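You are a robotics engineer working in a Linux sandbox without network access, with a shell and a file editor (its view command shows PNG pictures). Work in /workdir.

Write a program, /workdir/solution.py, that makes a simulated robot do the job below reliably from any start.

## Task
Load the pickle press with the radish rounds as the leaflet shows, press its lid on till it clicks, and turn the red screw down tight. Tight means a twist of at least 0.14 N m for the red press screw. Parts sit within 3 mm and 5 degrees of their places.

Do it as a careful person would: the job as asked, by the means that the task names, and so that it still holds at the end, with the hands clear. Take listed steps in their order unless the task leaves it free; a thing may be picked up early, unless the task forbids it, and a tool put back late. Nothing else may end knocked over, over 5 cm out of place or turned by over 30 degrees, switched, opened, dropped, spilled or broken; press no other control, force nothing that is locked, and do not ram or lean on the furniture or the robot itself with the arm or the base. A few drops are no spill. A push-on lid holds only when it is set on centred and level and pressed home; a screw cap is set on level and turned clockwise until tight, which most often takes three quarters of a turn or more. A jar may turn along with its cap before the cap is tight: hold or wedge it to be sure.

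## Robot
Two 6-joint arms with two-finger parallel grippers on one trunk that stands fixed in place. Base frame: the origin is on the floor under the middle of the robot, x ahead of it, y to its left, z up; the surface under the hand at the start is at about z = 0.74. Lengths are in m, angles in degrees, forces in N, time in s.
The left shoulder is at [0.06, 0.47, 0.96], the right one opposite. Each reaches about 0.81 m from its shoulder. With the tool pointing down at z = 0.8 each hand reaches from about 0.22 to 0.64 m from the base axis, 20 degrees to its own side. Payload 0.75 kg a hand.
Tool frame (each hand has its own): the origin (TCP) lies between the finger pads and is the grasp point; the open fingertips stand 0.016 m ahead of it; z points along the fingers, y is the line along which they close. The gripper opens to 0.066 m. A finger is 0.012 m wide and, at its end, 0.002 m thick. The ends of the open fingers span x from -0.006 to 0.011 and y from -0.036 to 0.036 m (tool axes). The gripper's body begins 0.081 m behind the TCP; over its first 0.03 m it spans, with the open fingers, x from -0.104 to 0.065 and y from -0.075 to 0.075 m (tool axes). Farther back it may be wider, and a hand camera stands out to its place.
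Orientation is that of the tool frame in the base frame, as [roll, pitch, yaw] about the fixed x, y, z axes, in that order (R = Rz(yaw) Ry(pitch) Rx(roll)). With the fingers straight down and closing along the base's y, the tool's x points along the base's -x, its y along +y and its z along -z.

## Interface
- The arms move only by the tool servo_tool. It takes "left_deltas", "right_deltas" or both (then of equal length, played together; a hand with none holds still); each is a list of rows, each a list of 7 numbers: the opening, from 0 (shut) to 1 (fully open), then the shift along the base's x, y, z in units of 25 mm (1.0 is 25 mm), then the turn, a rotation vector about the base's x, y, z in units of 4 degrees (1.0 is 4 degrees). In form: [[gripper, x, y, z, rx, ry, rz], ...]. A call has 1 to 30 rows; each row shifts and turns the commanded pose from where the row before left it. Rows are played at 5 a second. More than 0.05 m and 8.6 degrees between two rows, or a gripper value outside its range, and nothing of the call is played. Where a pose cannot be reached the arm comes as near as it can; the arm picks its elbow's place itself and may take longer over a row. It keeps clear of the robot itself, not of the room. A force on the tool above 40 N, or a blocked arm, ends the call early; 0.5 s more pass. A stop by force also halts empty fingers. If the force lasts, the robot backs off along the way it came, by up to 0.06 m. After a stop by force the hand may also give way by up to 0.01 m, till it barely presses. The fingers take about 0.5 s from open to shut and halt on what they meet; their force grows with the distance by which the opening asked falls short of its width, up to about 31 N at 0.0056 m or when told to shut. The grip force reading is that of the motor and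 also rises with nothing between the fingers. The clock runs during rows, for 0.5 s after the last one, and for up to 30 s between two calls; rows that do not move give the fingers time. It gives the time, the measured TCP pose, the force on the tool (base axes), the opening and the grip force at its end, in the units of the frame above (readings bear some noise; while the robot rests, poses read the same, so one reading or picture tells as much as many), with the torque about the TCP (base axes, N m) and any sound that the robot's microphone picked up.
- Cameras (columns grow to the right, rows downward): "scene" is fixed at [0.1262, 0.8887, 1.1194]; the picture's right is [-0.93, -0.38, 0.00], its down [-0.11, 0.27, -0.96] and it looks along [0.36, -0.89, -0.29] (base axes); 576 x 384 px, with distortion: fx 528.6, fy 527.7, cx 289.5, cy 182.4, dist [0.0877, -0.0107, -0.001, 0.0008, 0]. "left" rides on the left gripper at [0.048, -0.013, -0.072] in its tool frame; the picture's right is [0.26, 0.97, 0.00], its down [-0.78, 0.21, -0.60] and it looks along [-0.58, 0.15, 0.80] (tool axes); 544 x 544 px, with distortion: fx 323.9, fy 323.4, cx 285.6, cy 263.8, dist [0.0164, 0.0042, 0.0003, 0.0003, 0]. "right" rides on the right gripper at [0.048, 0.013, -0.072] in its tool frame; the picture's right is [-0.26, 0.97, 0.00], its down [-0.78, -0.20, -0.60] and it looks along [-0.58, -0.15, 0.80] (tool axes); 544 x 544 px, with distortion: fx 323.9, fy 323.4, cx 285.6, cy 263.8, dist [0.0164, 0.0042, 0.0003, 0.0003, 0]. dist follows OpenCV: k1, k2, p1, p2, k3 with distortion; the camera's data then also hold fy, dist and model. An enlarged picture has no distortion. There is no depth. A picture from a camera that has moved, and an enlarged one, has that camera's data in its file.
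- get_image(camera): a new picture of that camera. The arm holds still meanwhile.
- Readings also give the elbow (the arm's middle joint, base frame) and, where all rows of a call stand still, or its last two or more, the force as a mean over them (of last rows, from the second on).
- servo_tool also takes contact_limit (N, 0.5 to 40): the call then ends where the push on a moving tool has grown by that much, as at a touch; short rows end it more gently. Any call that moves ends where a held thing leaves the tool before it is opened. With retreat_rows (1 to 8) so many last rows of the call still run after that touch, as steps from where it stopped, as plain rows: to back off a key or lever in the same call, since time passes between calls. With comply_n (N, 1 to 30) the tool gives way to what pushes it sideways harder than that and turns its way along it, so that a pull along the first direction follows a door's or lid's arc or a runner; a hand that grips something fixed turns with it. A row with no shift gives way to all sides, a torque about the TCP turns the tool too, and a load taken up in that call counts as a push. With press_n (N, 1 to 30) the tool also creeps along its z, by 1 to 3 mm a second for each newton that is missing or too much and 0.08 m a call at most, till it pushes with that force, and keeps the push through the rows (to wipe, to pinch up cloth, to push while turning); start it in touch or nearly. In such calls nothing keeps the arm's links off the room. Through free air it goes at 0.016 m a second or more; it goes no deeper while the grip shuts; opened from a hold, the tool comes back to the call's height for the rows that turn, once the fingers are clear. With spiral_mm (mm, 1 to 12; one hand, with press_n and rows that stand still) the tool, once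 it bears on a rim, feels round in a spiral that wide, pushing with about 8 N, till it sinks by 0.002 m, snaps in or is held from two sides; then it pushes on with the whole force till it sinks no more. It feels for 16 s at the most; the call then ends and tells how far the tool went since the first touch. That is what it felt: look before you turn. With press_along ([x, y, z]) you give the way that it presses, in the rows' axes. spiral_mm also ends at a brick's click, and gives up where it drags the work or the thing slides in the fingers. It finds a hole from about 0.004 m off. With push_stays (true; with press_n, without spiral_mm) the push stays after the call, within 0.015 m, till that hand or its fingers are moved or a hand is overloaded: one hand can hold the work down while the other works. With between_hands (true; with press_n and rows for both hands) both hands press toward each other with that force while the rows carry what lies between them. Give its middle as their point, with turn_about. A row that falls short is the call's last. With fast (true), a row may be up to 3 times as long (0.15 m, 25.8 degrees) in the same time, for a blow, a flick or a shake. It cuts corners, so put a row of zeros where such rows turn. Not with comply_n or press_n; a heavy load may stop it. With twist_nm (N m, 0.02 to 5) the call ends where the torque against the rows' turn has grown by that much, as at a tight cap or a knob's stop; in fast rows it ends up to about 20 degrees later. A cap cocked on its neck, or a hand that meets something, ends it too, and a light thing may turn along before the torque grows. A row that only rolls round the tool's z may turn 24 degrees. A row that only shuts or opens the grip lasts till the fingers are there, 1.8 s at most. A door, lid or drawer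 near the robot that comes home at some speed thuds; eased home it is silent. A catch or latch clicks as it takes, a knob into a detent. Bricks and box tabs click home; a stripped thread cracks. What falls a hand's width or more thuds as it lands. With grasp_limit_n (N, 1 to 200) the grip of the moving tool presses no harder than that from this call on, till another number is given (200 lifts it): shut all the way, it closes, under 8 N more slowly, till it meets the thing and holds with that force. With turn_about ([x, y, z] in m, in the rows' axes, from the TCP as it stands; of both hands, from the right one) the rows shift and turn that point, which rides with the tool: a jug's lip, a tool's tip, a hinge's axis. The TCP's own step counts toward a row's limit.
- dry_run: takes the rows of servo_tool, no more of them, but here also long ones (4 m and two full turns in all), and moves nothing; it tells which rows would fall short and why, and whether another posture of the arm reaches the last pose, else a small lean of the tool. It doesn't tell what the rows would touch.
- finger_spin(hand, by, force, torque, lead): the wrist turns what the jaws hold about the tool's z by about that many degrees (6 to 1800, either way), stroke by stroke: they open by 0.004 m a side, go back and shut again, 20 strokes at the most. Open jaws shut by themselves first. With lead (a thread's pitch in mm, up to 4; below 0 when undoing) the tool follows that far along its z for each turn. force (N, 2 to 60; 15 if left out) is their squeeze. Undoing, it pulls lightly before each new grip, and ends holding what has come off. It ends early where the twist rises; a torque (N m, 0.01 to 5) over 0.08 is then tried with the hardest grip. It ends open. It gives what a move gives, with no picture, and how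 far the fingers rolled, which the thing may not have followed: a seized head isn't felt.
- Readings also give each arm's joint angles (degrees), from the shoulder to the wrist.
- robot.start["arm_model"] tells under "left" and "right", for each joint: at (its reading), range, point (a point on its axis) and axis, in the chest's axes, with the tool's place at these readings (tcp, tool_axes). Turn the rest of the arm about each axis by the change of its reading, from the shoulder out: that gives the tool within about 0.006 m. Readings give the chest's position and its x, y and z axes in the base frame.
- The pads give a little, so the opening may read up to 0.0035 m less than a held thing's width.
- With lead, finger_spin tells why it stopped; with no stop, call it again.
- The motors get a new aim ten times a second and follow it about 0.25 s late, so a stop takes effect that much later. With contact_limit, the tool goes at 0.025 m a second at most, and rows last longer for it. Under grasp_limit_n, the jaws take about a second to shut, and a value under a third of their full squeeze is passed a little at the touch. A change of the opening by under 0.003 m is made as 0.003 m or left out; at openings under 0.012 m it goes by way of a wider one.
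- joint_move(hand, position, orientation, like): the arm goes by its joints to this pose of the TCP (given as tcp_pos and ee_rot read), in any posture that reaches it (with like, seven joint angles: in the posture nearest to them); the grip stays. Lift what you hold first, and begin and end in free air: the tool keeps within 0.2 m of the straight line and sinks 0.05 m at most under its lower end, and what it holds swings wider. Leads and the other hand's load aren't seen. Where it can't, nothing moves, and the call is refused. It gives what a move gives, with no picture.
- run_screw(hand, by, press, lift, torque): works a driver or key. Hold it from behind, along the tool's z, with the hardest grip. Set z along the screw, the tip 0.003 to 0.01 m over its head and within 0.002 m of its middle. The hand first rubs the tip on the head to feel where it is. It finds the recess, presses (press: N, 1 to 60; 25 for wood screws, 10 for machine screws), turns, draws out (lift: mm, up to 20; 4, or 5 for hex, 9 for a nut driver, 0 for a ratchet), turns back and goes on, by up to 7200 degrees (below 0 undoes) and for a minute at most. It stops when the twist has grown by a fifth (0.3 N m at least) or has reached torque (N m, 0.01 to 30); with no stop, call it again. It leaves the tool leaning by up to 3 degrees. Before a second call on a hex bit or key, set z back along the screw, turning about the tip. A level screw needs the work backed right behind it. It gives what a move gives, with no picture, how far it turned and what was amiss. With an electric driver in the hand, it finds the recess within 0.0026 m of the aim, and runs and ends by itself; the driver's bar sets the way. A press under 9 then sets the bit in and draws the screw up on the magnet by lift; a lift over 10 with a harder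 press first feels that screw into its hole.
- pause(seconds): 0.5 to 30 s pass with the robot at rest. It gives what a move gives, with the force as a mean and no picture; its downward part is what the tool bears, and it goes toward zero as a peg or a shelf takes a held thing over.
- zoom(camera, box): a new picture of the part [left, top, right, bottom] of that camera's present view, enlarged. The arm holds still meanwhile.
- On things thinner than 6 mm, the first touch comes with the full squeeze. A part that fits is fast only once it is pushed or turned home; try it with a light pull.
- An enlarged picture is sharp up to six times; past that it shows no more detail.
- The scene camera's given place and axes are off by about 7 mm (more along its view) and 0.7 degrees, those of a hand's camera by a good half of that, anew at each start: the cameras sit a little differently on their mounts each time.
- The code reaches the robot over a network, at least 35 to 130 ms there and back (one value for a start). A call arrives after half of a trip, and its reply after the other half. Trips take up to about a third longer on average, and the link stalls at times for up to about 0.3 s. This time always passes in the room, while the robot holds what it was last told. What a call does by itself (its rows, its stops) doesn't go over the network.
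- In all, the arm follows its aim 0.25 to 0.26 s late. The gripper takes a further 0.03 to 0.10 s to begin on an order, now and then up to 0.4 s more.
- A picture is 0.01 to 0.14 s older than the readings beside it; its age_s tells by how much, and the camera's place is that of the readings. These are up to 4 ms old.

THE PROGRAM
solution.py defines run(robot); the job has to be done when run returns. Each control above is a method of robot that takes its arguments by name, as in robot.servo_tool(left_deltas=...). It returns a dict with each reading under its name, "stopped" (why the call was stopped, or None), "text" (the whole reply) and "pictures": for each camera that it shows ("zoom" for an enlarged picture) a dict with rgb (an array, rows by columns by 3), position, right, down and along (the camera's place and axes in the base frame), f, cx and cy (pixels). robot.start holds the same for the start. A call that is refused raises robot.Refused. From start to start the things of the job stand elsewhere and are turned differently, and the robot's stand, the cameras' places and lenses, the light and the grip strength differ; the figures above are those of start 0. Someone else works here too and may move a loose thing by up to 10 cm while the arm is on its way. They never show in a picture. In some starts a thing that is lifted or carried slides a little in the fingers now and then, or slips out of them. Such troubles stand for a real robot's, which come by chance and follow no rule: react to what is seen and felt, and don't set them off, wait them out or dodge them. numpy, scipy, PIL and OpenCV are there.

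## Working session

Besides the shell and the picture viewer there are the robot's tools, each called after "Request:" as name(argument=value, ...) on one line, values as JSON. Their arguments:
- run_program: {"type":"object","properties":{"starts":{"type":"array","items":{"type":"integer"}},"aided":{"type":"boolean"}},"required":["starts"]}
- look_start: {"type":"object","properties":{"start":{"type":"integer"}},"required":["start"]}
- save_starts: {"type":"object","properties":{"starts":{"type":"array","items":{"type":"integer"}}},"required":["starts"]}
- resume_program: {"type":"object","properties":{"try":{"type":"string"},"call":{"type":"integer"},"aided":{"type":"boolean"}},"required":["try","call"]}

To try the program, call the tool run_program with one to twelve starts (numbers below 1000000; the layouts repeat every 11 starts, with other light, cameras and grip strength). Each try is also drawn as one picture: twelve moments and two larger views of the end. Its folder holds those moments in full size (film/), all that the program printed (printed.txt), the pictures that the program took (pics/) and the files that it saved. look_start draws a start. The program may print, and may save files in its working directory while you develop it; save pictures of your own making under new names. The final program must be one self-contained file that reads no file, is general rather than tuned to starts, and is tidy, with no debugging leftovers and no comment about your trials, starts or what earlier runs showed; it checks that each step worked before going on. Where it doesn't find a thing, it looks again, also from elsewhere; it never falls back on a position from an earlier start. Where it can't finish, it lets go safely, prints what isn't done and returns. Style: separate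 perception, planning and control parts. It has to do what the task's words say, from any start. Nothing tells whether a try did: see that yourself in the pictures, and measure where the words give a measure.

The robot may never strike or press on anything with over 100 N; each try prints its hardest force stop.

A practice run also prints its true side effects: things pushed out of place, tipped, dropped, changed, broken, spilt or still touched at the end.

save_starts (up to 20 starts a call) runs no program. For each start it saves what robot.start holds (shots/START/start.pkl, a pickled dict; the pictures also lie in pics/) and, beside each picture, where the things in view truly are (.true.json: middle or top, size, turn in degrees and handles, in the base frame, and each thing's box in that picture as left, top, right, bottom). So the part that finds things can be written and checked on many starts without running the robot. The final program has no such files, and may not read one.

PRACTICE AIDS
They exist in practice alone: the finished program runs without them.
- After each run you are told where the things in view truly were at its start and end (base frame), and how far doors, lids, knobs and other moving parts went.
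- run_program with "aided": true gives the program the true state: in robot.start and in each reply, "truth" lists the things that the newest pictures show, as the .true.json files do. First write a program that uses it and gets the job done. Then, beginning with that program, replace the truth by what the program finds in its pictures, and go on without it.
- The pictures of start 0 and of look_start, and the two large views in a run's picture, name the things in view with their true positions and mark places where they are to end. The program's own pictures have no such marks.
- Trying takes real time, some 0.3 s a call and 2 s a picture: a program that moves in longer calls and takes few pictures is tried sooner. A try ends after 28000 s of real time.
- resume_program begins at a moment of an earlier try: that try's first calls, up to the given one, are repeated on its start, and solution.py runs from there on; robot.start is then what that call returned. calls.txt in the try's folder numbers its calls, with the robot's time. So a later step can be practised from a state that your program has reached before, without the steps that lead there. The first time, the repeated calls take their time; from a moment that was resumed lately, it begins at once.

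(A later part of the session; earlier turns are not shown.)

```bash
cd /workdir && cat src/ee_eyes.py src/g_arm.py
```

```text
# ----------------------------------------------------------------------------
# Perception, part 4: looking
# ----------------------------------------------------------------------------
class View:
    """One picture of a hand's camera, and what the world learns from it."""
    # The kinds of part of which less outline need show: glare and shade take much of it.
    SHARES = {"screw": 0.55, "radish": 0.55, "plate": 0.5}

    def __init__(self, world, hand, picture):
        self.world, self.hand, self.picture = world, hand, picture
        self.camera = camera_of(hand)
        picture.cover(self.hands())

    def hands(self):
        """The grippers' triangles in the camera's frame."""
        return np.concatenate([carry(self.world.frame(hand, self.camera),
                                     Gripper(self.world.width[hand]).screens(hand != self.hand))
                               for hand in HANDS])

    def screens(self, name):
        """All that may hide the part."""
        return np.concatenate([self.hands()] + [
            carry(self.world.frame(part, self.camera), SHAPES[part].triangles)
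            for part in self.world.parts() if part != name])

    def accept(self, name, fit):
        """Take in a fit, but trust it no further than the model's edges are exact."""
        points = fit.outline.points
        middle = points.mean(0)
        distance, radius = np.linalg.norm(middle), np.linalg.norm(points.std(0)) + MM
        edge = 0.08 * MM + 0.25 * distance / self.picture.focal[0]
        root = np.zeros((6, 7))
        root[:3, :3] = edge * np.eye(3)
        root[:3, 6] = 0.8 * edge * middle / radius
        root[3:, 3:6] = edge / radius * np.eye(3)
        damping = np.linalg.inv(np.eye(6) + fit.information @ root @ root.T)
        self.world.measure(name, self.camera, fit.T, damping @ fit.information, damping @ fit.pull)

    def fingers(self):
        """Learn from the fingers how the camera sits on the hand."""
        fit = Fit(self.picture, Gripper(self.world.width[self.hand]).fingers(),
                  self.world.frame(self.hand, self.camera),
                  self.world.spread(self.hand, self.camera), np.zeros((0, 3, 3)))
        if fit.share > 0.6:
            self.accept(self.hand, fit)
        return fit.share > 0.6

    def fit(self, name, covariance):
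        return Fit(self.picture, SHAPES[name], self.world.frame(name, self.camera),
                   covariance, self.screens(name))

    def track(self, name):
        """True if the part is seen, False if it is missed, None if this view can't tell."""
        fit = self.fit(name, self.world.spread(name, self.camera))
        if fit.expected < 16:
            return None
        if fit.share < self.SHARES.get(kind_of(name), 0.66) or fit.surprise > 30:
            return False
        self.accept(name, fit)
        return True

    def variants(self, name):
        """How else the part may lie: swung in the fingers; the screw also tipped and rolled."""
        T, parent = self.world.value[name], self.world.parent[name]
        poses = [T]
        if parent in HANDS:
            pivot = pose(Gripper.TIP - 6 * MM * UP)
            poses = pivot @ pose(rotation=ry(np.arange(-90, 91, 15) * DEG)) @ inverse(pivot) @ T
        elif name == "screw" and parent is None:
            tips = [rot(turn * DEG * unit(np.cross(T[2, :3], UP))) for turn in (0, 21, -21)]
            poses = T @ KNOB @ pose(rotation=np.array(tips)) @ inverse(KNOB)
        rolls = (0, 20, -20) if name == "screw" else (0,)
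        return [P @ pose(rotation=rz(roll * DEG)) for P in poses for roll in rolls]

    def retrack(self, name, sigma):
        """Track a part; if it is missed, allow that it has shifted by so much, and swung."""
        world, seen = self.world, self.track(name)
        if seen is False:
            before = world.value[name], world.covariance.copy()
            world.loosen(name, sigma)
            seen = name != "screw" and self.track(name)
            if not seen:
                spread, options = world.spread(name, self.camera), []
                for world.value[name] in self.variants(name):
                    options.append((self.fit(name, spread).score, world.value[name]))
                world.value[name] = max(options, key=lambda option: option[0])[1]
                seen = self.track(name)
            if not seen:
                world.value[name], world.covariance = before
        return seen

    def find(self, name, levels=(0.0,)):
        """Search the picture for a part whose place is not known, and take its best match."""
        ways = [(kind_of(name), level) for level in levels]
        if name in RADISHES and len(levels) > 1:
            ways += [("upset radish", level) for level in levels[:3]]
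        matches = [match for match in (self.match(name, *way) for way in ways) if match]
        if matches:
            fit, T, sigma = max(matches, key=lambda match: match[0].score)
            self.world.set(name, T, sigma * [20, 20, 1, 1, 1, 5])
            self.accept(name, fit)
        return bool(matches)

    def match(self, name, kind, level):
        """The first convincing fit of the part at that level; high up, only at the tub."""
        world = self.world
        for place, yaw, _ in spots(self.picture, world.frame(self.camera), kind, level):
            if self.known(name, carry(inverse(world.frame(self.camera)),
                                      [*place, TABLE + level + 22 * MM])):
                continue
            if level > 30 * MM and "tub" in world.value and np.linalg.norm(
                    world.frame("tub")[:2, 3] - place) > 120 * MM:
                continue
            tries = []
            for T, sigma in resting_poses(kind, place, yaw, level):
                world.set(name, T, sigma)
                ray = unit(world.frame(name, self.camera)[:3, 3])
                information = np.linalg.inv(world.spread(name, self.camera))
                information[:3, :3] += (np.eye(3) - np.outer(ray, ray)) / (8 * MM) ** 2
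                tries.append((self.fit(name, np.linalg.inv(information)), T, sigma))
            world.forget(name)
            least = max(fit.score for fit, _, _ in tries) - 3
            for match in sorted(tries, key=lambda match: -match[0].score):
                if match[0].score >= least and self.convinced(name, match[0]):
                    return match
        return None

    def known(self, name, point):
        """Whether another part of this kind is known to lie in the line of sight of the point."""
        middles = [carry(self.world.frame(part, self.camera), 16 * MM * UP)
                   for part in self.world.parts() if kind_of(part) == kind_of(name)]
        return any(np.linalg.norm(np.cross(middle, unit(point))) < 18 * MM for middle in middles)

    def through_wall(self, points):
        """Whether points in the camera's frame lie on both sides of the tub's wall."""
        points = carry(self.world.frame(self.camera, "tub"), points)
        out = np.abs(points[points[:, 2] < RIM - 8 * MM, :2]).max(1) - INSIDE
        return (out < -4 * MM).any() and (out > 8 * MM).any()

    def convinced(self, name, fit):
        """Whether most of the part is in the open, and has its outline and its colour.

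        A radish round that doesn't show its pink top must be green.
        """
        if fit.share < 0.8 or fit.count < 20 or fit.surprise > 22:
            return False
        points = carry(fit.T, SHAPES[name].points)
        if (self.picture.shows(points) & ~behind(points, self.hands())).mean() < 0.7:
            return False
        if self.known(name, points.mean(0)) or (
                "tub" in self.world.value and self.through_wall(points)):
            return False
        if name in RADISHES and fit.T[:3, 2] @ unit(fit.T[:3, 3]) > -0.2:
            red, green, blue = self.picture.colour_at(self.picture.project(points.mean(0)[None]))[0]
            return green > max(0.98 * red, 1.1 * blue)
        if name not in PURITY:
            return True
        outline, (colour, mix, least) = fit.outline, PURITY[name]
        own = outline.signed & (SHAPES[name].colours[outline.index] == colour)
        rgb = self.picture.colour_at((outline.pixels - 2.5 * outline.normals)[own])
        return own.any() and np.median(rgb @ mix / rgb.sum(1)) > least


class Eyes:
    """Takes the pictures."""

    def __init__(self, robot, world):
        self.robot, self.world, self.mounts = robot, world, {}
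        for hand in HANDS:
            self.mounts[hand] = (inverse(stated_pose(robot.start, hand))
                                 @ Picture(robot.start["pictures"][hand]).stated)
            world.set(camera_of(hand), self.mounts[hand], sigmas(4.5, 0.35), hand)
        self.lenses = {hand: Picture(robot.start["pictures"][hand]) for hand in HANDS}

    def view(self, hand, around=None):
        """A new picture, enlarged round a part if one is named."""
        box = None if around is None else self.box(hand, around)
        if box is None:
            picture = Picture(self.robot.get_image(camera=hand)["pictures"][hand])
        else:
            picture = Picture(self.robot.zoom(camera=hand, box=box)["pictures"]["zoom"])
        self.world.moved(hand, self.world.chains[hand].solve(
            picture.stated @ inverse(self.mounts[hand])))
        return View(self.world, hand, picture)

    def box(self, hand, name):
        """The square round a part in the camera's whole picture, if it is worth enlarging."""
        lens = self.lenses[hand]
        pixels = lens.project(carry(self.world.frame(name, camera_of(hand)), SHAPES[name].points))
        half = max(0.55 * np.ptp(pixels, axis=0).max() + 14, 48)
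        if half > 0.4 * lens.size.min():
            return None
        middle = np.clip((pixels.min(0) + pixels.max(0)) / 2, half, lens.size - half)
        return [int(v) for v in np.r_[middle - half, middle + half]]
# ----------------------------------------------------------------------------
# Control, part 1: an arm with soft joints
# ----------------------------------------------------------------------------
class Arm:
    """Drives one arm so that its true joints follow a path.

    The joints droop under the arm's weight, and friction holds each until the
    command leads it by a dead band. So the command is kept ahead by both, and is
    taken back to the band's middle after a move, where the joints don't creep.
    A small Kalman filter learns where the robot's own command lies (six values),
    how it wanders (three) and how wide the bands are (six).
    """
    ROW = np.array([25 * MM] * 3 + [4 * DEG] * 3)
    DROOP = np.array([0, 1.37, 1.05, 6.0, 5.5, 0]) * DEG
    LOADED_BANDS = np.array([0, 0.68, 0, 0, 0, 0]) * DEG
    SCATTER = np.array([0.06, 0.09, 0.13, 0.12, 0.14, 0.16]) * DEG
    WANDER = 0.7 * MM
    LINK_WEIGHT = 5.0
    ROLL_STIFFNESS = 13.0

    def __init__(self, robot, world, hand):
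        self.robot, self.world, self.hand = robot, world, hand
        self.chain = world.chains[hand]
        self.bands, self.wander = np.array([0.28, 0.13, 0.47, 0.11, 0.1, 0.3]) * DEG, np.zeros(3)
        self.covariance = np.diag(np.r_[np.zeros(6), np.full(3, self.WANDER),
                                        np.full(6, 0.08 * DEG)] ** 2)
        self.read(robot.start)
        self.opening, self.gripped, self.heard = self.width, 0.0, None
        self.lose_command()

    def read(self, reply):
        self.reply = reply
        self.width = self.world.width[self.hand] = reply[f"{self.hand}_width"]
        self.world.moved(self.hand, self.chain.solve(stated_pose(reply, self.hand)))

    @property
    def readings(self):
        return self.world.angles[self.hand]

    @property
    def angles(self):
        """The joints' true angles, as far as they are known."""
        return self.readings + self.world.error(self.hand)

    @property
    def pose(self):
        return self.world.frame(self.hand)

    @property
    def twist(self):
        """The torque of the wrist, clockwise from above."""
        return self.reply[f"{self.hand}_wrist_torque"][2]

    def command_for(self, q, ways=0):
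        """The command that rests the readings at q after the joints went those ways (-1 to 1)."""
        torques = self.chain.torques(q)
        if self.push:
            torques = torques + self.push / self.LINK_WEIGHT * self.chain.slopes(q)[2]
        return q - self.DROOP * torques + ways * (self.bands + self.LOADED_BANDS * np.abs(torques))

    def lose_command(self):
        """The robot has set its own command; guess it, and learn it anew from the next moves."""
        self.push = 0.0
        self.command = self.command_for(self.readings)
        self.covariance[:6], self.covariance[:, :6] = 0, 0
        self.covariance[:6, :6] = np.diag(sigmas(4, 0.5) ** 2)

    def shift_command(self, step):
        self.command = self.chain.solve(nudged(self.chain.forward(self.command), step))

    def fade(self, distance):
        """The farther the tool goes, the less of the command's wander is left."""
        kept = np.exp(-distance / (40 * MM))
        self.shift_command(np.r_[(kept - 1) * self.wander, np.zeros(3)])
        self.wander = kept * self.wander
        self.covariance[6:9] *= kept
        self.covariance[:, 6:9] *= kept
        self.covariance[6:9, 6:9] += (1 - kept ** 2) * self.WANDER ** 2 * np.eye(3)

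    def learn(self, start, goal, ways):
        """Joints that slid in free air, or failed to, show the command's place and their band."""
        slid = np.maximum((self.readings - start) * ways, (goal - self.readings) * ways) > 0.3 * DEG
        joints = np.linalg.inv(self.chain.slopes(goal))
        slopes = np.c_[joints, joints[:, :3], -np.diag(ways)][slid]
        expected = slopes @ self.covariance @ slopes.T + np.diag(self.SCATTER[slid] ** 2)
        gain = self.covariance @ slopes.T @ np.linalg.inv(expected)
        limit = 3 * np.sqrt(np.diag(expected))
        step = gain @ np.clip((self.readings - goal)[slid], -limit, limit)
        self.covariance -= gain @ slopes @ self.covariance
        self.shift_command(step[:6] + np.r_[step[6:9], np.zeros(3)])
        self.wander, self.bands = self.wander + step[6:9], self.bands + step[9:]

    def rows_to(self, command):
        """The rows that take the command there; a single one, unless it would be too long."""
        size = offset(self.chain.forward(command), self.chain.forward(self.command)) / self.ROW
        count = 1 + int(np.linalg.norm(size.reshape(2, 3), axis=1).max() / 1.9)
        self.command = command
        return [[min(self.opening / Gripper.OPEN, 1.0), *(size / count).tolist()]] * count

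    def still(self, count):
        return self.rows_to(self.command) * count

    def play(self, rows, **options):
        """Play rows; tell why the robot stopped short, if it did."""
        for first in range(0, len(rows), 30):
            self.read(self.robot.servo_tool(
                **{f"{self.hand}_deltas": rows[first:first + 30]}, **options))
            self.heard = self.heard or self.reply.get("heard")
            stopped = self.reply["stopped"] or next(
                (remark for remark in self.reply if "out of reach" in remark), None)
            if stopped:
                if self.world.held(self.hand):
                    self.read(self.robot.pause(seconds=1.5))
                self.lose_command()
                self.check_load()
                return stopped
        self.check_load()
        return None

    def check_load(self):
        name = self.world.held(self.hand)
        if name and self.width < 0.65 * self.gripped:
            self.world.attach(name, None)
            raise Setback(f"the {name} slipped out of the fingers")

    def follow(self, path, free=True, **options):
        """Follow a path of true joint angles, through free air or into touch."""
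        path = np.array(path) - self.world.error(self.hand)
        rows, start, ways = [], self.readings, np.zeros(6)
        self.fade(np.linalg.norm(offset(self.chain.forward(path[-1]),
                                        self.chain.forward(start))[:3]))
        goal = turned = start
        for q in path:
            going = np.abs(q - goal) > np.where(np.sign(q - goal) == ways, 0, 0.12 * DEG)
            turned = np.where(going & (np.sign(q - goal) != ways), goal, turned)
            ways, goal = np.where(going, np.sign(q - goal), ways), np.where(going, q, goal)
            rows += self.rows_to(self.command_for(goal, ways))
        stopped = self.play(rows + self.still(2) + self.rows_to(self.command_for(goal)), **options)
        if free and stopped:
            raise Setback(f"the {self.hand} arm was stopped: {stopped}")
        if free:
            self.learn(turned, goal, ways)
        return stopped

    def glide(self, *poses, step=6 * MM, **options):
        """Go slowly along straight lines through the poses."""
        corners = [self.angles] + [self.chain.solve(T) for T in poses]
        return self.follow([q for a, b in zip(corners, corners[1:])
                            for q in path_between(self.chain, a, b, step, 2.5 * DEG)], **options)

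    def reached(self, target, slack):
        """Whether the hand has come down to the target."""
        return offset(self.pose, target)[2] < slack

    def settle(self, target, across=1.1 * MM, upright=1.4 * MM):
        """Go to the target, and try again while the miss is more than that."""
        for _ in range(10):
            miss = offset(self.pose, target)
            if np.linalg.norm(miss[:2]) < across and abs(miss[2]) < upright:
                break
            self.glide(target)

    def bear_down(self, target, force):
        """Push straight down with that force on what the tool touches at the target."""
        q, rows = self.chain.solve(target) - self.world.error(self.hand), []
        steps = 2 + int(abs(force - self.push) / 4)
        for self.push in np.linspace(self.push, force, steps)[1:]:
            rows += self.rows_to(self.command_for(q))
        return self.play(rows + self.still(3))

    def open(self, width, rows=3):
        """Set the fingers' gap, in so many even steps."""
        steps = []
        for self.opening in np.linspace(self.width, min(width, Gripper.OPEN), rows + 1)[1:]:
            steps += self.still(1)
        self.play(steps + self.still(1))

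    def shut(self, force):
        self.opening = 0.0
        self.play(self.still(3), grasp_limit_n=force)
        self.gripped = self.width

    def roll(self, angle, step, **options):
        """Turn the wrist alone, so far a row; a positive angle is clockwise from above."""
        count = int(np.ceil(abs(angle) / step))
        stopped = self.play([row for _ in range(count) for row in self.rows_to(
            self.command + np.r_[np.zeros(5), angle / count])] + self.still(2), **options)
        if options:
            self.covariance[:3, :3] += (0.7 * MM) ** 2 * np.eye(3)
        return stopped
```

```bash
cd /workdir && cat src/f_plan.py
```

```text
# ----------------------------------------------------------------------------
# Planning
# ----------------------------------------------------------------------------
# How a part is taken: the fingertips' lowest height on it and its width there (mm), the
# squeeze (N), the gap that a finger leaves on opening (mm), the hand's tilts on it, and the
# turn after which it fits its place again (degrees).
Grip = collections.namedtuple("Grip", "kind height width force gap tilts symmetry")
GRIPS = {grip.kind: grip for grip in (
    Grip("rack", 15.5, 3.7, 30, 8, range(-40, 41, 5), 180),
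    Grip("radish", 11, 39.3, 12, 1.7, range(-60, 61, 5), 10),
    Grip("underside", 11, 39.3, 12, 4, range(-60, 61, 5), 10),
    Grip("plate", 8.5, 27.7, 25, 4, range(-10, 56, 5), 90),
    Grip("lid", 16, 37.9, 30, 4, range(-10, 56, 5), 90),
    Grip("screw", 7.6, 47.7, 25, 6, range(-70, 71, 5), 60),
    Grip("rim", 7.6, 47.7, 25, 6, (*range(-165, -74, 5), *range(75, 166, 5)), 60),
    Grip("shank", -21, 14, 25, 5, (*range(-145, -69, 5), *range(70, 146, 5)), 60),
    Grip("faces", 7.6, 15.25, 25, 5, (*range(-105, -74, 5), *range(75, 106, 5)), 60))}
HEADINGS = np.arange(0, 360, 10)
STOP_COST = 2.5
ARM_ROOM = 0.11
# Further grips that bring a part to a stop: how far they are askew (degrees), and their cost.
DETOURS = {"radish": [("underside", 0, 0)],
           "screw": [("faces", 0, 0), ("rim", 0, 0), ("shank", 0, 2), ("faces", 12, 2),
                     ("faces", -12, 2), *[(kind, skew, abs(skew) / 5)
                                          for skew in (12, -12, 24, -24)
                                          for kind in ("screw", "rim")]]}
Transfer = collections.namedtuple("Transfer", "cost hand grip grasp stop")


def grasps_of(grip):
    """The tool's poses in the part's frame, at heading zero and tilted about the closing line."""
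    tilts = np.array(grip.tilts) * DEG
    R = ry(np.pi - tilts)
    if grip.kind == "underside":
        return pose(2 * grip.height * MM * UP, ry(np.pi)) @ grasps_of(GRIPS["radish"])
    if grip.kind == "faces":
        R = R @ rz(np.pi / 2)
        return pose(grip.height * MM * UP - R @ (Gripper.TIP + 10 * MM * UP), R)
    if grip.kind in ("screw", "rim", "shank"):
        return pose(grip.height * MM * UP - R @ (Gripper.TIP - 8 * MM * UP), R)
    heights = grip.height + 4 * np.cos(tilts) + 5 * np.abs(np.sin(tilts))
    return pose(heights[:, None] * MM * UP - R @ (Gripper.TIP - 4 * MM * UP), R)


def headings_of(grip):
    """The cost of each heading: the fingers close on the rack's tall rib, and best on lobes."""
    if grip.kind == "rack":
        return np.where(HEADINGS % 180, np.inf, 0.0)
    return 1.5 * (HEADINGS % 60 != 30) * (grip.kind in ("screw", "rim"))


def heading_of(grasp):
    return np.arctan2(-grasp[0, 1], grasp[1, 1])


def leanings(kind):
    """How a part may be set down, with the cost of each way.

    A radish round may land on one edge, so that the fingers lean away from the tub's wall.
    Its middle then swings about 3 mm toward the wall as it falls flat.
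    """
    leans = np.array([0, 13, -13, 16, -16, 19, -19, 22, -22] if kind == "radish" else [0]) * DEG
    middles = np.c_[0 * leans, -3 * np.sign(leans), 19 * np.abs(np.sin(leans)) + 12 * np.cos(leans)]
    return pose(middles * MM, rx(leans)) @ pose(-12 * MM * UP), (leans / (14 * DEG)) ** 2


def path_between(chain, start, end, step=25 * MM, turn=6 * DEG):
    """Joint angles, row by row, that take the tool along a straight line and ease off."""
    first, last = chain.forward(start), chain.forward(end)
    count = max(np.linalg.norm((last - first)[:3, 3]) / step, np.abs(end - start).max() / turn,
                np.linalg.norm(offset(last, first)[3:]) / turn)
    count = int(np.ceil(1.25 * count + 1e-6))
    shares = np.arange(1, count + 1) / count
    path = []
    for share in shares - 0.25 * np.sin(2 * np.pi * shares) / (2 * np.pi):
        q = start + share * (end - start)
        straight = chain.solve(pose((first + share * (last - first))[:3, 3],
                                    chain.forward(q)[:3, :3]))
        path.append(straight if chain.allows(straight) and np.abs(straight - q).max() < 0.6 else q)
    return path


class Planner:
    """Chooses hands, grasps, viewpoints and routes from what the world knows."""

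    def __init__(self, world):
        self.world = world
        self.vacant, self.blocked = [], []

    def obstacles(self, without=None):
        """Points on all that stands on the table."""
        world = self.world
        return np.concatenate([np.zeros((0, 3))] + [
            carry(world.frame(part), SHAPES[part].points[::2]) for part in world.parts()
            if part != without and world.parent[part] not in HANDS])

    def clearance(self, tools, width, without):
        """How near the gripper comes to anything at each of these poses."""
        edge = np.linspace([LEDGE[0], -0.5, LEDGE[1]], [LEDGE[0], 0.5, LEDGE[1]], 100)
        gripper, points = Gripper(width), np.r_[self.obstacles(without), edge]
        on_ledge = gripper.hull @ tools[:, ::2, :3].transpose(0, 2, 1) + tools[:, None, ::2, 3]
        over_tub = inverse(self.world.frame("tub")) @ tools
        hull = gripper.hull @ over_tub[:, :3, :3].transpose(0, 2, 1) + over_tub[:, None, :3, 3]
        walls = np.maximum(INSIDE - np.abs(hull[..., :2]).max(-1), hull[..., 2] - RIM).min(1)
        walls[np.abs(over_tub[:, :2, 3]).max(1) > INSIDE] = np.inf
        room = np.min([walls, hull[..., 2].min(1) + 2 * MM, (on_ledge - LEDGE).max(2).min(1)], 0)
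        away = np.linalg.norm((points - tools[:, :3, 3].mean(0))[:, :2], axis=1)
        points = points[away < np.minimum(0.07 + 3 * (points[:, 2] - TABLE), 0.22)]
        open_ones = np.flatnonzero(room > 0)
        for few in np.array_split(open_ones, 1 + len(open_ones) // 20):
            local = (points - tools[few, None, :3, 3]) @ tools[few, :3, :3]
            room[few] = np.minimum(room[few], gripper.distance(local).min(1, initial=1))
        return room

    def strain(self, hand, tools):
        """What it costs the arm to hold these poses; infinite where it can't."""
        chain = self.world.chains[hand]
        q = chain.solve(tools)
        excess = [(32 * DEG + chain.SHIFT - q[..., 2]) / (14 * DEG),
                  (np.abs(q[..., 3]) - 50 * DEG) / (60 * DEG), (40 * DEG - q[..., 4]) / (15 * DEG),
                  (q[..., 4] - 100 * DEG) / (15 * DEG), (np.abs(q[..., 5]) - 70 * DEG) / (70 * DEG),
                  np.arccos(np.clip(-tools[..., 2, 2], -1, 1)) / (35 * DEG)]
        return np.where(chain.allows(q), (np.maximum(excess, 0) ** 2).sum(0), np.inf)

    def cost(self, hand, tools, width, without):
        """The cost of coming down to these poses with the gripper that wide."""
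        cost = (self.strain(hand, tools) + self.strain(hand, raised(tools, 0.08))) / 2
        valid = np.isfinite(cost)
        if valid.any():
            room = self.clearance(tools[valid], width, without)
            cost[valid] += np.where(room > 1.5 * MM, np.maximum(9 - room / MM, 0) ** 2 / 9, np.inf)
        return cost

    def taking(self, name, grip, place):
        """The cost of gripping the part at that place: by hand, tilt and heading.

        Grips like those that have failed before cost more.
        """
        allowed = np.isfinite(headings_of(grip))
        tools = place @ pose(rotation=rz(HEADINGS[allowed] * DEG)) @ grasps_of(grip)[:, None]
        cost = np.full((len(HANDS), len(grip.tilts), len(HEADINGS)), np.inf)
        tried = sum((np.abs(tools - T)[..., :3, 3].max(-1) < 20 * MM)
                    & (np.abs(tools - T).max((-2, -1)) < 0.5) for T in self.blocked)
        cost[..., allowed] = [self.cost(hand, tools, (grip.width + 14) * MM, name) + 6 * tried
                              for hand in HANDS]
        return cost + headings_of(grip)

    def setting(self, hand, name, grip, goal, grasps, headings):
        """The cost of setting it down at the goal, by grasp and heading, and the tool's poses."""
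        leans, extra = leanings(grip.kind)
        tools = goal @ pose(rotation=rz(headings))[:, None] @ leans @ grasps[:, None, None]
        cost = self.cost(hand, tools, (grip.width + 2 * grip.gap) * MM, name) + extra
        best = cost.argmin(-1)[..., None, None, None]
        return cost.min(-1), np.take_along_axis(tools, best, 2)[:, :, 0]

    def arriving(self, name, goal):
        """The cost of setting the part down at its goal: by hand, tilt and heading."""
        grip = GRIPS[kind_of(name)]
        return np.array([self.setting(hand, name, grip, goal, grasps_of(grip), HEADINGS * DEG)[0]
                         for hand in HANDS])

    def stops(self, name):
        """The poses in which a part can be put down on the way: where others have been taken."""
        places = [place for place in self.vacant if np.linalg.norm(
            self.obstacles(name)[:, :2] - place, axis=1).min(initial=1) > 45 * MM]
        places = places or self.vacant
        if name == "screw":
            return [T for place in places for T, _ in resting_poses(name, place, 0.0)]
        stops = [pose([*place, TABLE], rz(yaw_of(self.world.frame("tub")))) for place in places]
        if name in RADISHES and self.world.upset(name):
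            stops += [T for place in places for T, _ in resting_poses("upset radish", place, 0.0)
                      if T[2, 2] > -0.5]
        return stops

    def transfer(self, name, arriving, straight=True):
        """The first leg of the part's best way to its goal, straight or by a stop.

        A screw that lies awkwardly may be gripped askew to get it to the stop.
        """
        def leg(grip, first, second, stop=None):
            period = grip.symmetry // 10
            second = second.reshape(*second.shape[:2], -1, period).min(2)
            total = first + np.tile(second, len(HEADINGS) // period)
            hand, tilt, heading = np.unravel_index(total.argmin(), total.shape)
            grasp = pose(rotation=rz(HEADINGS[heading] * DEG)) @ grasps_of(grip)[tilt]
            return Transfer(total.min(), HANDS[hand], grip, grasp, stop)

        @functools.lru_cache(None)
        def at_stop(index, grip):
            return self.taking(name, grip, stops[index])

        place, last, stops = self.world.frame(name), GRIPS[kind_of(name)], self.stops(name)
        best = leg(last, self.taking(name, last, place) + (0 if straight else np.inf), arriving)
        for kind, skew, extra in [(last.kind, 0, 0)] + DETOURS.get(last.kind, []):
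            grip, extra = GRIPS[kind], STOP_COST + extra
            if extra > best.cost:
                continue
            skewed = KNOB @ pose(rotation=rot(skew * DEG * place[2, :3])) @ inverse(KNOB)
            taking = self.taking(name, grip, place @ skewed)
            for index, stop in enumerate(stops if extra + taking.min() < best.cost else []):
                rest = extra + min(leg(last, at_stop(index, last), arriving).cost, 20)
                rest += 0.7 * (name == "screw" and stop[2, 2] < 0.1)
                if rest + taking.min() < best.cost:
                    first = leg(grip, taking, at_stop(index, grip), stop @ inverse(skewed))
                    if first.cost + rest < best.cost:
                        best = first._replace(cost=first.cost + rest, grasp=skewed @ first.grasp)
        return best

    def early_transfer(self):
        """The screw's way to a stop, if the lid on the tub would make its way much harder."""
        world, lid = self.world, self.world.value["lid"]
        world.value["lid"] = raised(world.frame("tub"), LEVELS["lid"])
        arriving = self.arriving("screw", raised(world.frame("tub"), LEVELS["screw"]))
        later = self.transfer("screw", arriving)
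        world.value["lid"] = lid
        now = self.transfer("screw", arriving, straight=False)
        return now if now.cost + 1.5 < later.cost else None

    def seat(self, hand, name, grip, goal):
        """The cost and the part's pose at the goal, for the way it really sits in the hand."""
        grasp = self.world.frame(hand, name)
        heading = heading_of(grasp)
        cost, tools = self.setting(hand, name, grip, goal,
                                   (pose(rotation=rz(-heading)) @ grasp)[None],
                                   heading + np.arange(0, 360, grip.symmetry) * DEG)
        return cost.min(), tools[0, cost.argmin()] @ inverse(grasp)

    def rest(self, hand, name, grip, stop):
        """The pose in which to put the held part down: at that stop, unless it sits badly."""
        options = [] if stop is None else [self.seat(hand, name, grip, stop)]
        if not options or options[0][0] > 7:
            for T in self.stops(name):
                cost, seat = self.seat(hand, name, grip, T)
                options.append((cost + 2 + 5 * (T[2, 2] < -0.5), seat))
        return min(options, key=lambda option: option[0])[1]

    def next_round(self, rounds, goals):
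        """Share the goals out among the rounds, and tell the hardest pair, which goes first."""
        arriving = [self.arriving(rounds[0], goal) for goal in goals]
        costs = np.minimum([[self.transfer(name, a).cost for a in arriving] for name in rounds], 99)
        rows = range(len(rounds))
        best = min(itertools.permutations(rows), key=lambda order: costs[rows, order].sum())
        index = int(costs[rows, best].argmax())
        return index, best[index]

    def knob_grasp(self, hand):
        """The grip from above on two of the knob's lobes that leaves the wrist a long stroke."""
        screw = self.world.frame("screw")
        middle = carry(screw, 11 * MM * UP)
        bearing, roll = self.world.chains[hand].bearing(middle), -130 * DEG
        heading = heading_of(inverse(screw) @ tool_pose(middle, bearing, 0.0, roll))
        return tool_pose(middle, bearing, 0.0, roll + wrap(heading - 30 * DEG, 60 * DEG))

    def turning_hand(self):
        """The hand that stands best upright over the screw."""
        costs = {hand: self.strain(hand, self.knob_grasp(hand) @ pose(rotation=rz(130 * DEG)))
                 for hand in HANDS}
        return min(costs, key=costs.get) if np.isfinite(min(costs.values())) else None

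    def pointing(self, point, width, without):
        """The hand and the pose that best put the fingertips on a point."""
        options = []
        for hand in HANDS:
            chain = self.world.chains[hand]
            tilts = [(0, 0), *circle(7 * DEG, 8), *circle(14 * DEG, 8), *circle(21 * DEG, 8)]
            tools = np.array([
                pose(point, rot([*tilt, 0])) @ tool_pose((0, 0, 0), chain.bearing(point), 0, roll)
                for tilt in tilts for roll in np.arange(-90, 91, 15) * DEG]) @ pose(-Gripper.TIP)
            cost = (self.cost(hand, tools, width, without) + 0.01 * np.abs(chain.solve(tools)[:, 5])
                    + (tools[:, 2, 1] / 0.07) ** 2)
            options.append((cost.min(), hand, tools[cost.argmin()]))
        cost, hand, tool = min(options, key=lambda option: option[0])
        if not np.isfinite(cost):
            raise Unfinished(f"no hand can press on the {without}")
        return hand, tool

    def viewpoint(self, hand, point, distance, slant, swing=0.0):
        """A pose from which the camera sees the point between the open fingers."""
        eye = self.world.value[camera_of(hand)][:3, 3]
        sight = unit([14 * MM, 0, 0] - eye)
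        bearing = self.world.chains[hand].bearing(point) + swing
        tilts = slant - np.arccos(sight[2]) + np.arange(0, 50, 5) * DEG
        R = rz(bearing) @ ry(np.pi - tilts)
        tools = pose(point - R @ (eye + distance * sight), R)
        return tools[(self.strain(hand, tools) + 0.15 * np.arange(len(tools))).argmin()]

    def load(self, hand):
        """Points on the gripper and on what it holds, in the tool frame."""
        points, name = Gripper(self.world.width[hand]).hull, self.world.held(hand)
        if name is None:
            return points
        return np.r_[points, carry(self.world.frame(name, hand), SHAPES[name].points[::8])]

    def route(self, hand, start, target):
        """Joint angles that go up, over all that stands in the way, and down to the target."""
        chain, load, obstacles = self.world.chains[hand], self.load(hand), self.obstacles()
        first, end = chain.forward(start), chain.solve(target)
        swept = np.concatenate([carry(chain.forward(q), load)
                                for q in [start] + path_between(chain, start, end)])
        below = swept[:, 2] - np.repeat([first[2, 3]] + [
            chain.forward(q)[2, 3] for q in path_between(chain, start, end)], len(load))
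        near = cKDTree(swept[:, :2]).query(obstacles[:, :2])[0] < 0.04
        level = obstacles[near, 2].max(initial=TABLE + 0.066) + 0.016 - below.min()
        corners = [start] + [chain.solve(raised(T, level - T[2, 3]))
                             for T in (first, target) if T[2, 3] < level] + [end]
        return [q for a, b in zip(corners, corners[1:]) for q in path_between(chain, a, b)] or [end]

    def gap(self, hand, path):
        """How near the path takes this arm to the other one."""
        def skeleton(side, q):
            T = self.world.chains[side].forward(q)
            return np.r_[carry(T, self.load(side)), self.world.chains[side].forearm(q)]

        far = other(hand)
        tree = cKDTree(skeleton(far, self.world.angles[far] + self.world.error(far)))
        return min(tree.query(skeleton(hand, q))[0].min() for q in path)

    def lookout(self, hand, point):
        """A viewpoint on the other hand's work that leaves it room."""
        posts = np.array([self.viewpoint(hand, point, distance, 48 * DEG, swing * DEG)
                          for distance in (0.37, 0.45) for swing in (0, 25, -25, 50, -50)])
        gaps = np.array([self.gap(hand, [q]) for q in self.world.chains[hand].solve(posts)])
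        return posts[(self.strain(hand, posts) + 0.7 * np.arange(len(posts))
                      + (np.maximum(ARM_ROOM - gaps, 0) / 0.015) ** 2).argmin()]


def funnel(seat, tub, bearing, tilt, against):
    """Poses that take a square part into the tub's mouth, its near corner first.

    The low corner goes in well clear of the walls and is then drawn against
    them, so that they line the part up before it is levelled.
    """
    corners = oblong(1, 1) @ tub[:3, :2].T
    ahead = corners[(corners @ rz(bearing)[:, 0]).argmax()]
    rim = tub[2, 3] + RIM

    def at(shift, height, share):
        return pose(np.r_[seat[:2, 3], rim + height] + shift * ahead,
                    rot(share * tilt * unit(np.cross(ahead, UP))) @ seat[:3, :3])

    dip, aside = 75 * MM * np.sin(tilt), 3 * MM
    return [at(aside, dip + 8 * MM, 1), at(aside, 1.5 * MM, 1), at(against, 1.5 * MM, 1),
            at(against, -0.6 * dip, 0.5), at(against / 3, -1.2 * dip, 0), raised(seat, -0.5 * MM)]
```

```bash
cd /workdir && cat src/h_job.py
```

```text
# ----------------------------------------------------------------------------
# Control, part 2: looking, taking and setting down
# ----------------------------------------------------------------------------
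class Worker:
    """The two arms and their cameras, with the skills that every step needs."""
    SURVEY = [(0.24, 0.17), (0.36, 0.06), (0.46, 0.17)]
    WIDER_SURVEY = [(0.22, 0.02), (0.24, 0.31), (0.38, 0.31), (0.52, 0.31), (0.38, 0.17)]
    PARTS = ("lid", "plate", "rack", "tub", *RADISHES, "screw")
    HEAPED = np.array([0, 12, 28, 43, 58, 71]) * MM
    SLID, PUSHED = sigmas(4, 8), sigmas((5, 5, 0), (0, 0, 4))

    def __init__(self, robot):
        self.world = World({hand: Chain(robot.start["arm_model"][hand],
                                        robot.start["chest position"]) for hand in HANDS})
        self.arms = {hand: Arm(robot, self.world, hand) for hand in HANDS}
        self.eyes = Eyes(robot, self.world)
        self.planner = Planner(self.world)

    def overhead(self, hand, x, y, tilt=0.0):
        """A pose high over the table, y to the hand's own side."""
        side = np.sign(self.world.chains[hand].shoulder[1])
        return tool_pose([x, side * y, TABLE + 0.27], 0.0, tilt)

    def travel(self, hand, target):
        arm = self.arms[hand]
        path = self.planner.route(hand, arm.angles, target)
        if self.planner.gap(hand, path) < ARM_ROOM:
            self.park(other(hand))
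        arm.follow(path)

    def park(self, hand):
        arm = self.arms[hand]
        arm.follow(self.planner.route(hand, arm.angles, self.overhead(hand, 0.27, 0.42, 30 * DEG)))

    def look(self, hand, names=None, around=None, loose=None):
        """Take a picture and track the parts in it; tell which were seen, missed or hidden.

        A held part may have slid a little, and so may the loose one.
        """
        view = self.eyes.view(hand, around)
        return {name: view.retrack(name, self.SLID)
                if name == loose or self.world.parent[name] in HANDS else view.track(name)
                for name in names or self.world.uncovered()}

    def calibrate(self):
        for hand in HANDS:
            self.arms[hand].opening = 30 * MM
            self.park(hand)
        for hand in HANDS:
            if not self.eyes.view(hand).fingers():
                self.travel(hand, self.overhead(hand, 0.36, 0.36, 45 * DEG))
                if not self.eyes.view(hand).fingers():
                    raise Unfinished(f"the {hand} camera doesn't show its fingers")
            self.arms[hand].opening = Gripper.OPEN

    def missing(self):
        return [name for name in self.PARTS if name not in self.world.value]

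    def search(self, hand, target, levels=(0.0,)):
        """Look from there, and search the picture for the parts that are missing."""
        self.arms[hand].opening = Gripper.OPEN
        self.travel(hand, target)
        view = self.eyes.view(hand)
        for name in self.world.uncovered():
            view.track(name)
        for _, group in itertools.groupby(self.missing(), kind_of):
            for name in group:
                if not view.find(name, levels):
                    break

    def survey(self, levels=(0.0,)):
        """Look over the table until every part has been found."""
        free = [hand for hand in HANDS if not self.world.held(hand)]
        for places in (self.SURVEY, self.WIDER_SURVEY):
            for hand, place in itertools.product(free, places):
                if self.missing() or places is self.SURVEY and len(levels) == 1:
                    self.search(hand, self.overhead(hand, *place), levels)
        if self.missing():
            raise Unfinished(f"can't find the {', '.join(self.missing())}")

    def nearest_free(self, point):
        return sorted((hand for hand in HANDS if not self.world.held(hand)),
                      key=lambda hand: np.linalg.norm(point - self.world.chains[hand].shoulder))

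    def relocate(self, name):
        """Find a part again: near its old place first, then anywhere, also on top of others."""
        places = np.r_[self.world.frame(name)[:2, 3], TABLE], self.world.frame("tub")[:3, 3]
        self.world.forget(name)
        for place, distance in zip(places, (0.33, 0.25)):
            for hand in self.nearest_free(place):
                self.search(hand, self.planner.viewpoint(hand, place, distance, 18 * DEG),
                            self.HEAPED)
                if not self.missing():
                    return
        self.survey(self.HEAPED)

    def relocate_tub(self):
        """Find the tub again, by its lid once that is on; what it holds has gone with it."""
        world, before = self.world, self.world.frame("tub")
        inside = {name: world.value[name] for name in world.parts() if world.parent[name] == "tub"}
        sign, level = ("lid", LEVELS["lid"]) if "lid" in inside else ("tub", 0.0)
        world.forget("tub")
        for hand, slant in itertools.product(self.nearest_free(before[:3, 3]), (18, 35, 5)):
            self.arms[hand].opening = Gripper.OPEN
            self.travel(hand, self.planner.viewpoint(hand, before[:3, 3], 0.36, slant * DEG))
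            if self.eyes.view(hand).find(sign, [level]):
                found = world.frame(sign)
                turn = wrap(yaw_of(found) - yaw_of(before), np.pi / 2)
                world.set("tub", pose([*found[:2, 3], TABLE], rz(turn) @ before[:3, :3]),
                          sigmas((2, 2, 0.15), (0.08, 0.08, 1)))
                for name, T in inside.items():
                    world.set(name, T, sigmas(0.7, 0.7), "tub")
                self.look(hand)
                return
        raise Unfinished("can't find the tub any more")

    def watch(self, hand, names):
        """Let the other hand's camera see the tub and what is done there."""
        arm = self.arms[other(hand)]
        post = self.planner.lookout(arm.hand, carry(self.world.frame("tub"), RIM * UP))
        if np.linalg.norm(offset(post, arm.pose)[:3]) > 0.02:
            arm.opening = Gripper.OPEN
            arm.follow(self.planner.route(arm.hand, arm.angles, post))
        return self.look(arm.hand, names, around=names[0])

    def hover(self, hand, target):
        """Go to a pose over the tub, and make sure that the tub is there; target tells the pose."""
        world = self.world
        sign = "lid" if world.lidded() else "tub"
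        for _ in range(3):
            self.travel(hand, target())
            world.loosen("tub", sigmas((1, 1, 0), (0, 0, 0.7)))
            if world.held(hand):
                world.loosen(world.held(hand), sigmas(0.7, 1.5))
            if self.look(hand)[sign] or self.watch(hand, [sign])[sign]:
                return
            world.loosen("tub", self.PUSHED)
            if not self.watch(hand, [sign])[sign]:
                self.park(hand)
                self.relocate_tub()
        raise Unfinished("the tub doesn't stay in sight")

    def inspect(self, hand, names):
        """Look into the tub from above, with the nearer hand if none is named."""
        hand = hand or self.nearest_free(self.world.frame("tub")[:3, 3])[0]
        self.arms[hand].opening = Gripper.OPEN
        self.hover(hand, lambda: self.planner.viewpoint(
            hand, carry(self.world.frame("tub"), 0.03 * UP), 0.22, 15 * DEG))
        return self.look(hand, names)

    def grip(self, name, transfer):
        """Come down on a part, looking at it twice, and shut the fingers."""
        world, hand, grip = self.world, transfer.hand, transfer.grip
        arm = self.arms[hand]

        def target():
            return world.frame(name) @ transfer.grasp

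        arm.opening = min((grip.width + 14) * MM, Gripper.OPEN)
        self.travel(hand, raised(target(), 0.05))
        world.loosen(name, sigmas((1.5, 1.5, 0), (0, 0, 0 if name in RADISHES else 1.5)))
        if not self.look(hand, loose=name)[name]:
            raise Setback(f"the {name} is not where it was")
        arm.glide(raised(target(), 0.03), raised(target(), 0.008))
        if self.look(hand, [name], loose=name)[name] is False:
            raise Setback(f"the {name} is not between the fingers")
        arm.settle(target(), across=1.5 * MM)
        if arm.reached(target(), 4 * MM):
            arm.shut(grip.force)
        if arm.opening or abs(arm.width / MM - grip.width + 1.5) > 1.5 + 0.15 * grip.width:
            raise Setback(f"the fingers couldn't close on the {name}")

    def take(self, name, transfer):
        """Grip a part and lift it."""
        world, hand, grip = self.world, transfer.hand, transfer.grip
        arm = self.arms[hand]
        if not np.isfinite(transfer.cost):
            raise Setback(f"no hand can bring the {name} to its place")
        try:
            self.grip(name, transfer)
        except Setback:
            self.planner.blocked.append(world.frame(name) @ transfer.grasp)
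            raise
        if grip.kind in ("rack", "plate", "lid") and world.frame(name)[2, 3] < TABLE + 2 * MM:
            self.planner.vacant.append(world.frame(name)[:2, 3])
        world.attach(name, hand)
        world.loosen(name, sigmas(1.5, 3))
        arm.glide(raised(arm.pose, 0.04))
        self.look(hand, [name])

    def release(self, hand, name, grip, parent):
        arm = self.arms[hand]
        self.world.attach(name, parent)
        arm.open(arm.gripped + (1.3 + 2 * grip.gap) * MM)
        arm.glide(raised(arm.pose, 0.06))

    def put_down(self, hand, grip, stop=None):
        """Set the held part down at a stop on its way."""
        world, arm, name = self.world, self.arms[hand], self.world.held(hand)
        seat = self.planner.rest(hand, name, grip, stop)
        self.travel(hand, raised(seat @ world.frame(hand, name), 0.03))
        self.look(hand)
        seat = self.planner.rest(hand, name, grip, seat if name == "screw" else stop)
        tool = seat @ world.frame(hand, name)
        if np.linalg.norm(offset(raised(tool, 0.03), arm.pose)[:3]) > 0.01:
            self.travel(hand, raised(tool, 0.03))
        arm.glide(raised(tool, 0.008), tool, free=False)
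        self.release(hand, name, grip, None)
        world.loosen(name, sigmas(2, 4))
        if not self.look(hand, [name], loose=name)[name]:
            self.relocate(name)

    def set_aside(self, name, transfer):
        self.take(name, transfer)
        self.put_down(transfer.hand, transfer.grip, transfer.stop)

    def fetch(self, name, goal):
        """Get the part into a hand, in a grip that suits its goal in the tub."""
        for _ in range(5):
            transfer = self.planner.transfer(
                name, self.planner.arriving(name, self.world.frame("tub") @ goal))
            if transfer.stop is None:
                self.take(name, transfer)
                return transfer
            self.set_aside(name, transfer)
        raise Unfinished(f"the {name} doesn't come to lie so that it can be taken")

    def seat(self, name, transfer, goal):
        """The held part's pose in the tub that suits its grip."""
        tub = self.world.frame("tub")
        cost, seat = self.planner.seat(transfer.hand, name, transfer.grip, tub @ goal)
        if not np.isfinite(cost):
            raise Setback(f"the {name} sits badly in the fingers")
        return inverse(tub) @ seat

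    def let_go(self):
        """Put down what the hands hold, open them and lift them clear."""
        for hand, arm in self.arms.items():
            name = self.world.held(hand)
            if arm.push:
                arm.bear_down(arm.pose, 0.0)
            if name:
                self.put_down(hand, GRIPS[kind_of(name)]._replace(width=arm.width / MM + 1.5))
            elif arm.pose[2, 3] < TABLE + 0.14:
                arm.open(max(arm.width + 6 * MM, arm.opening))
                arm.glide(raised(arm.pose, 0.06), free=False)
```

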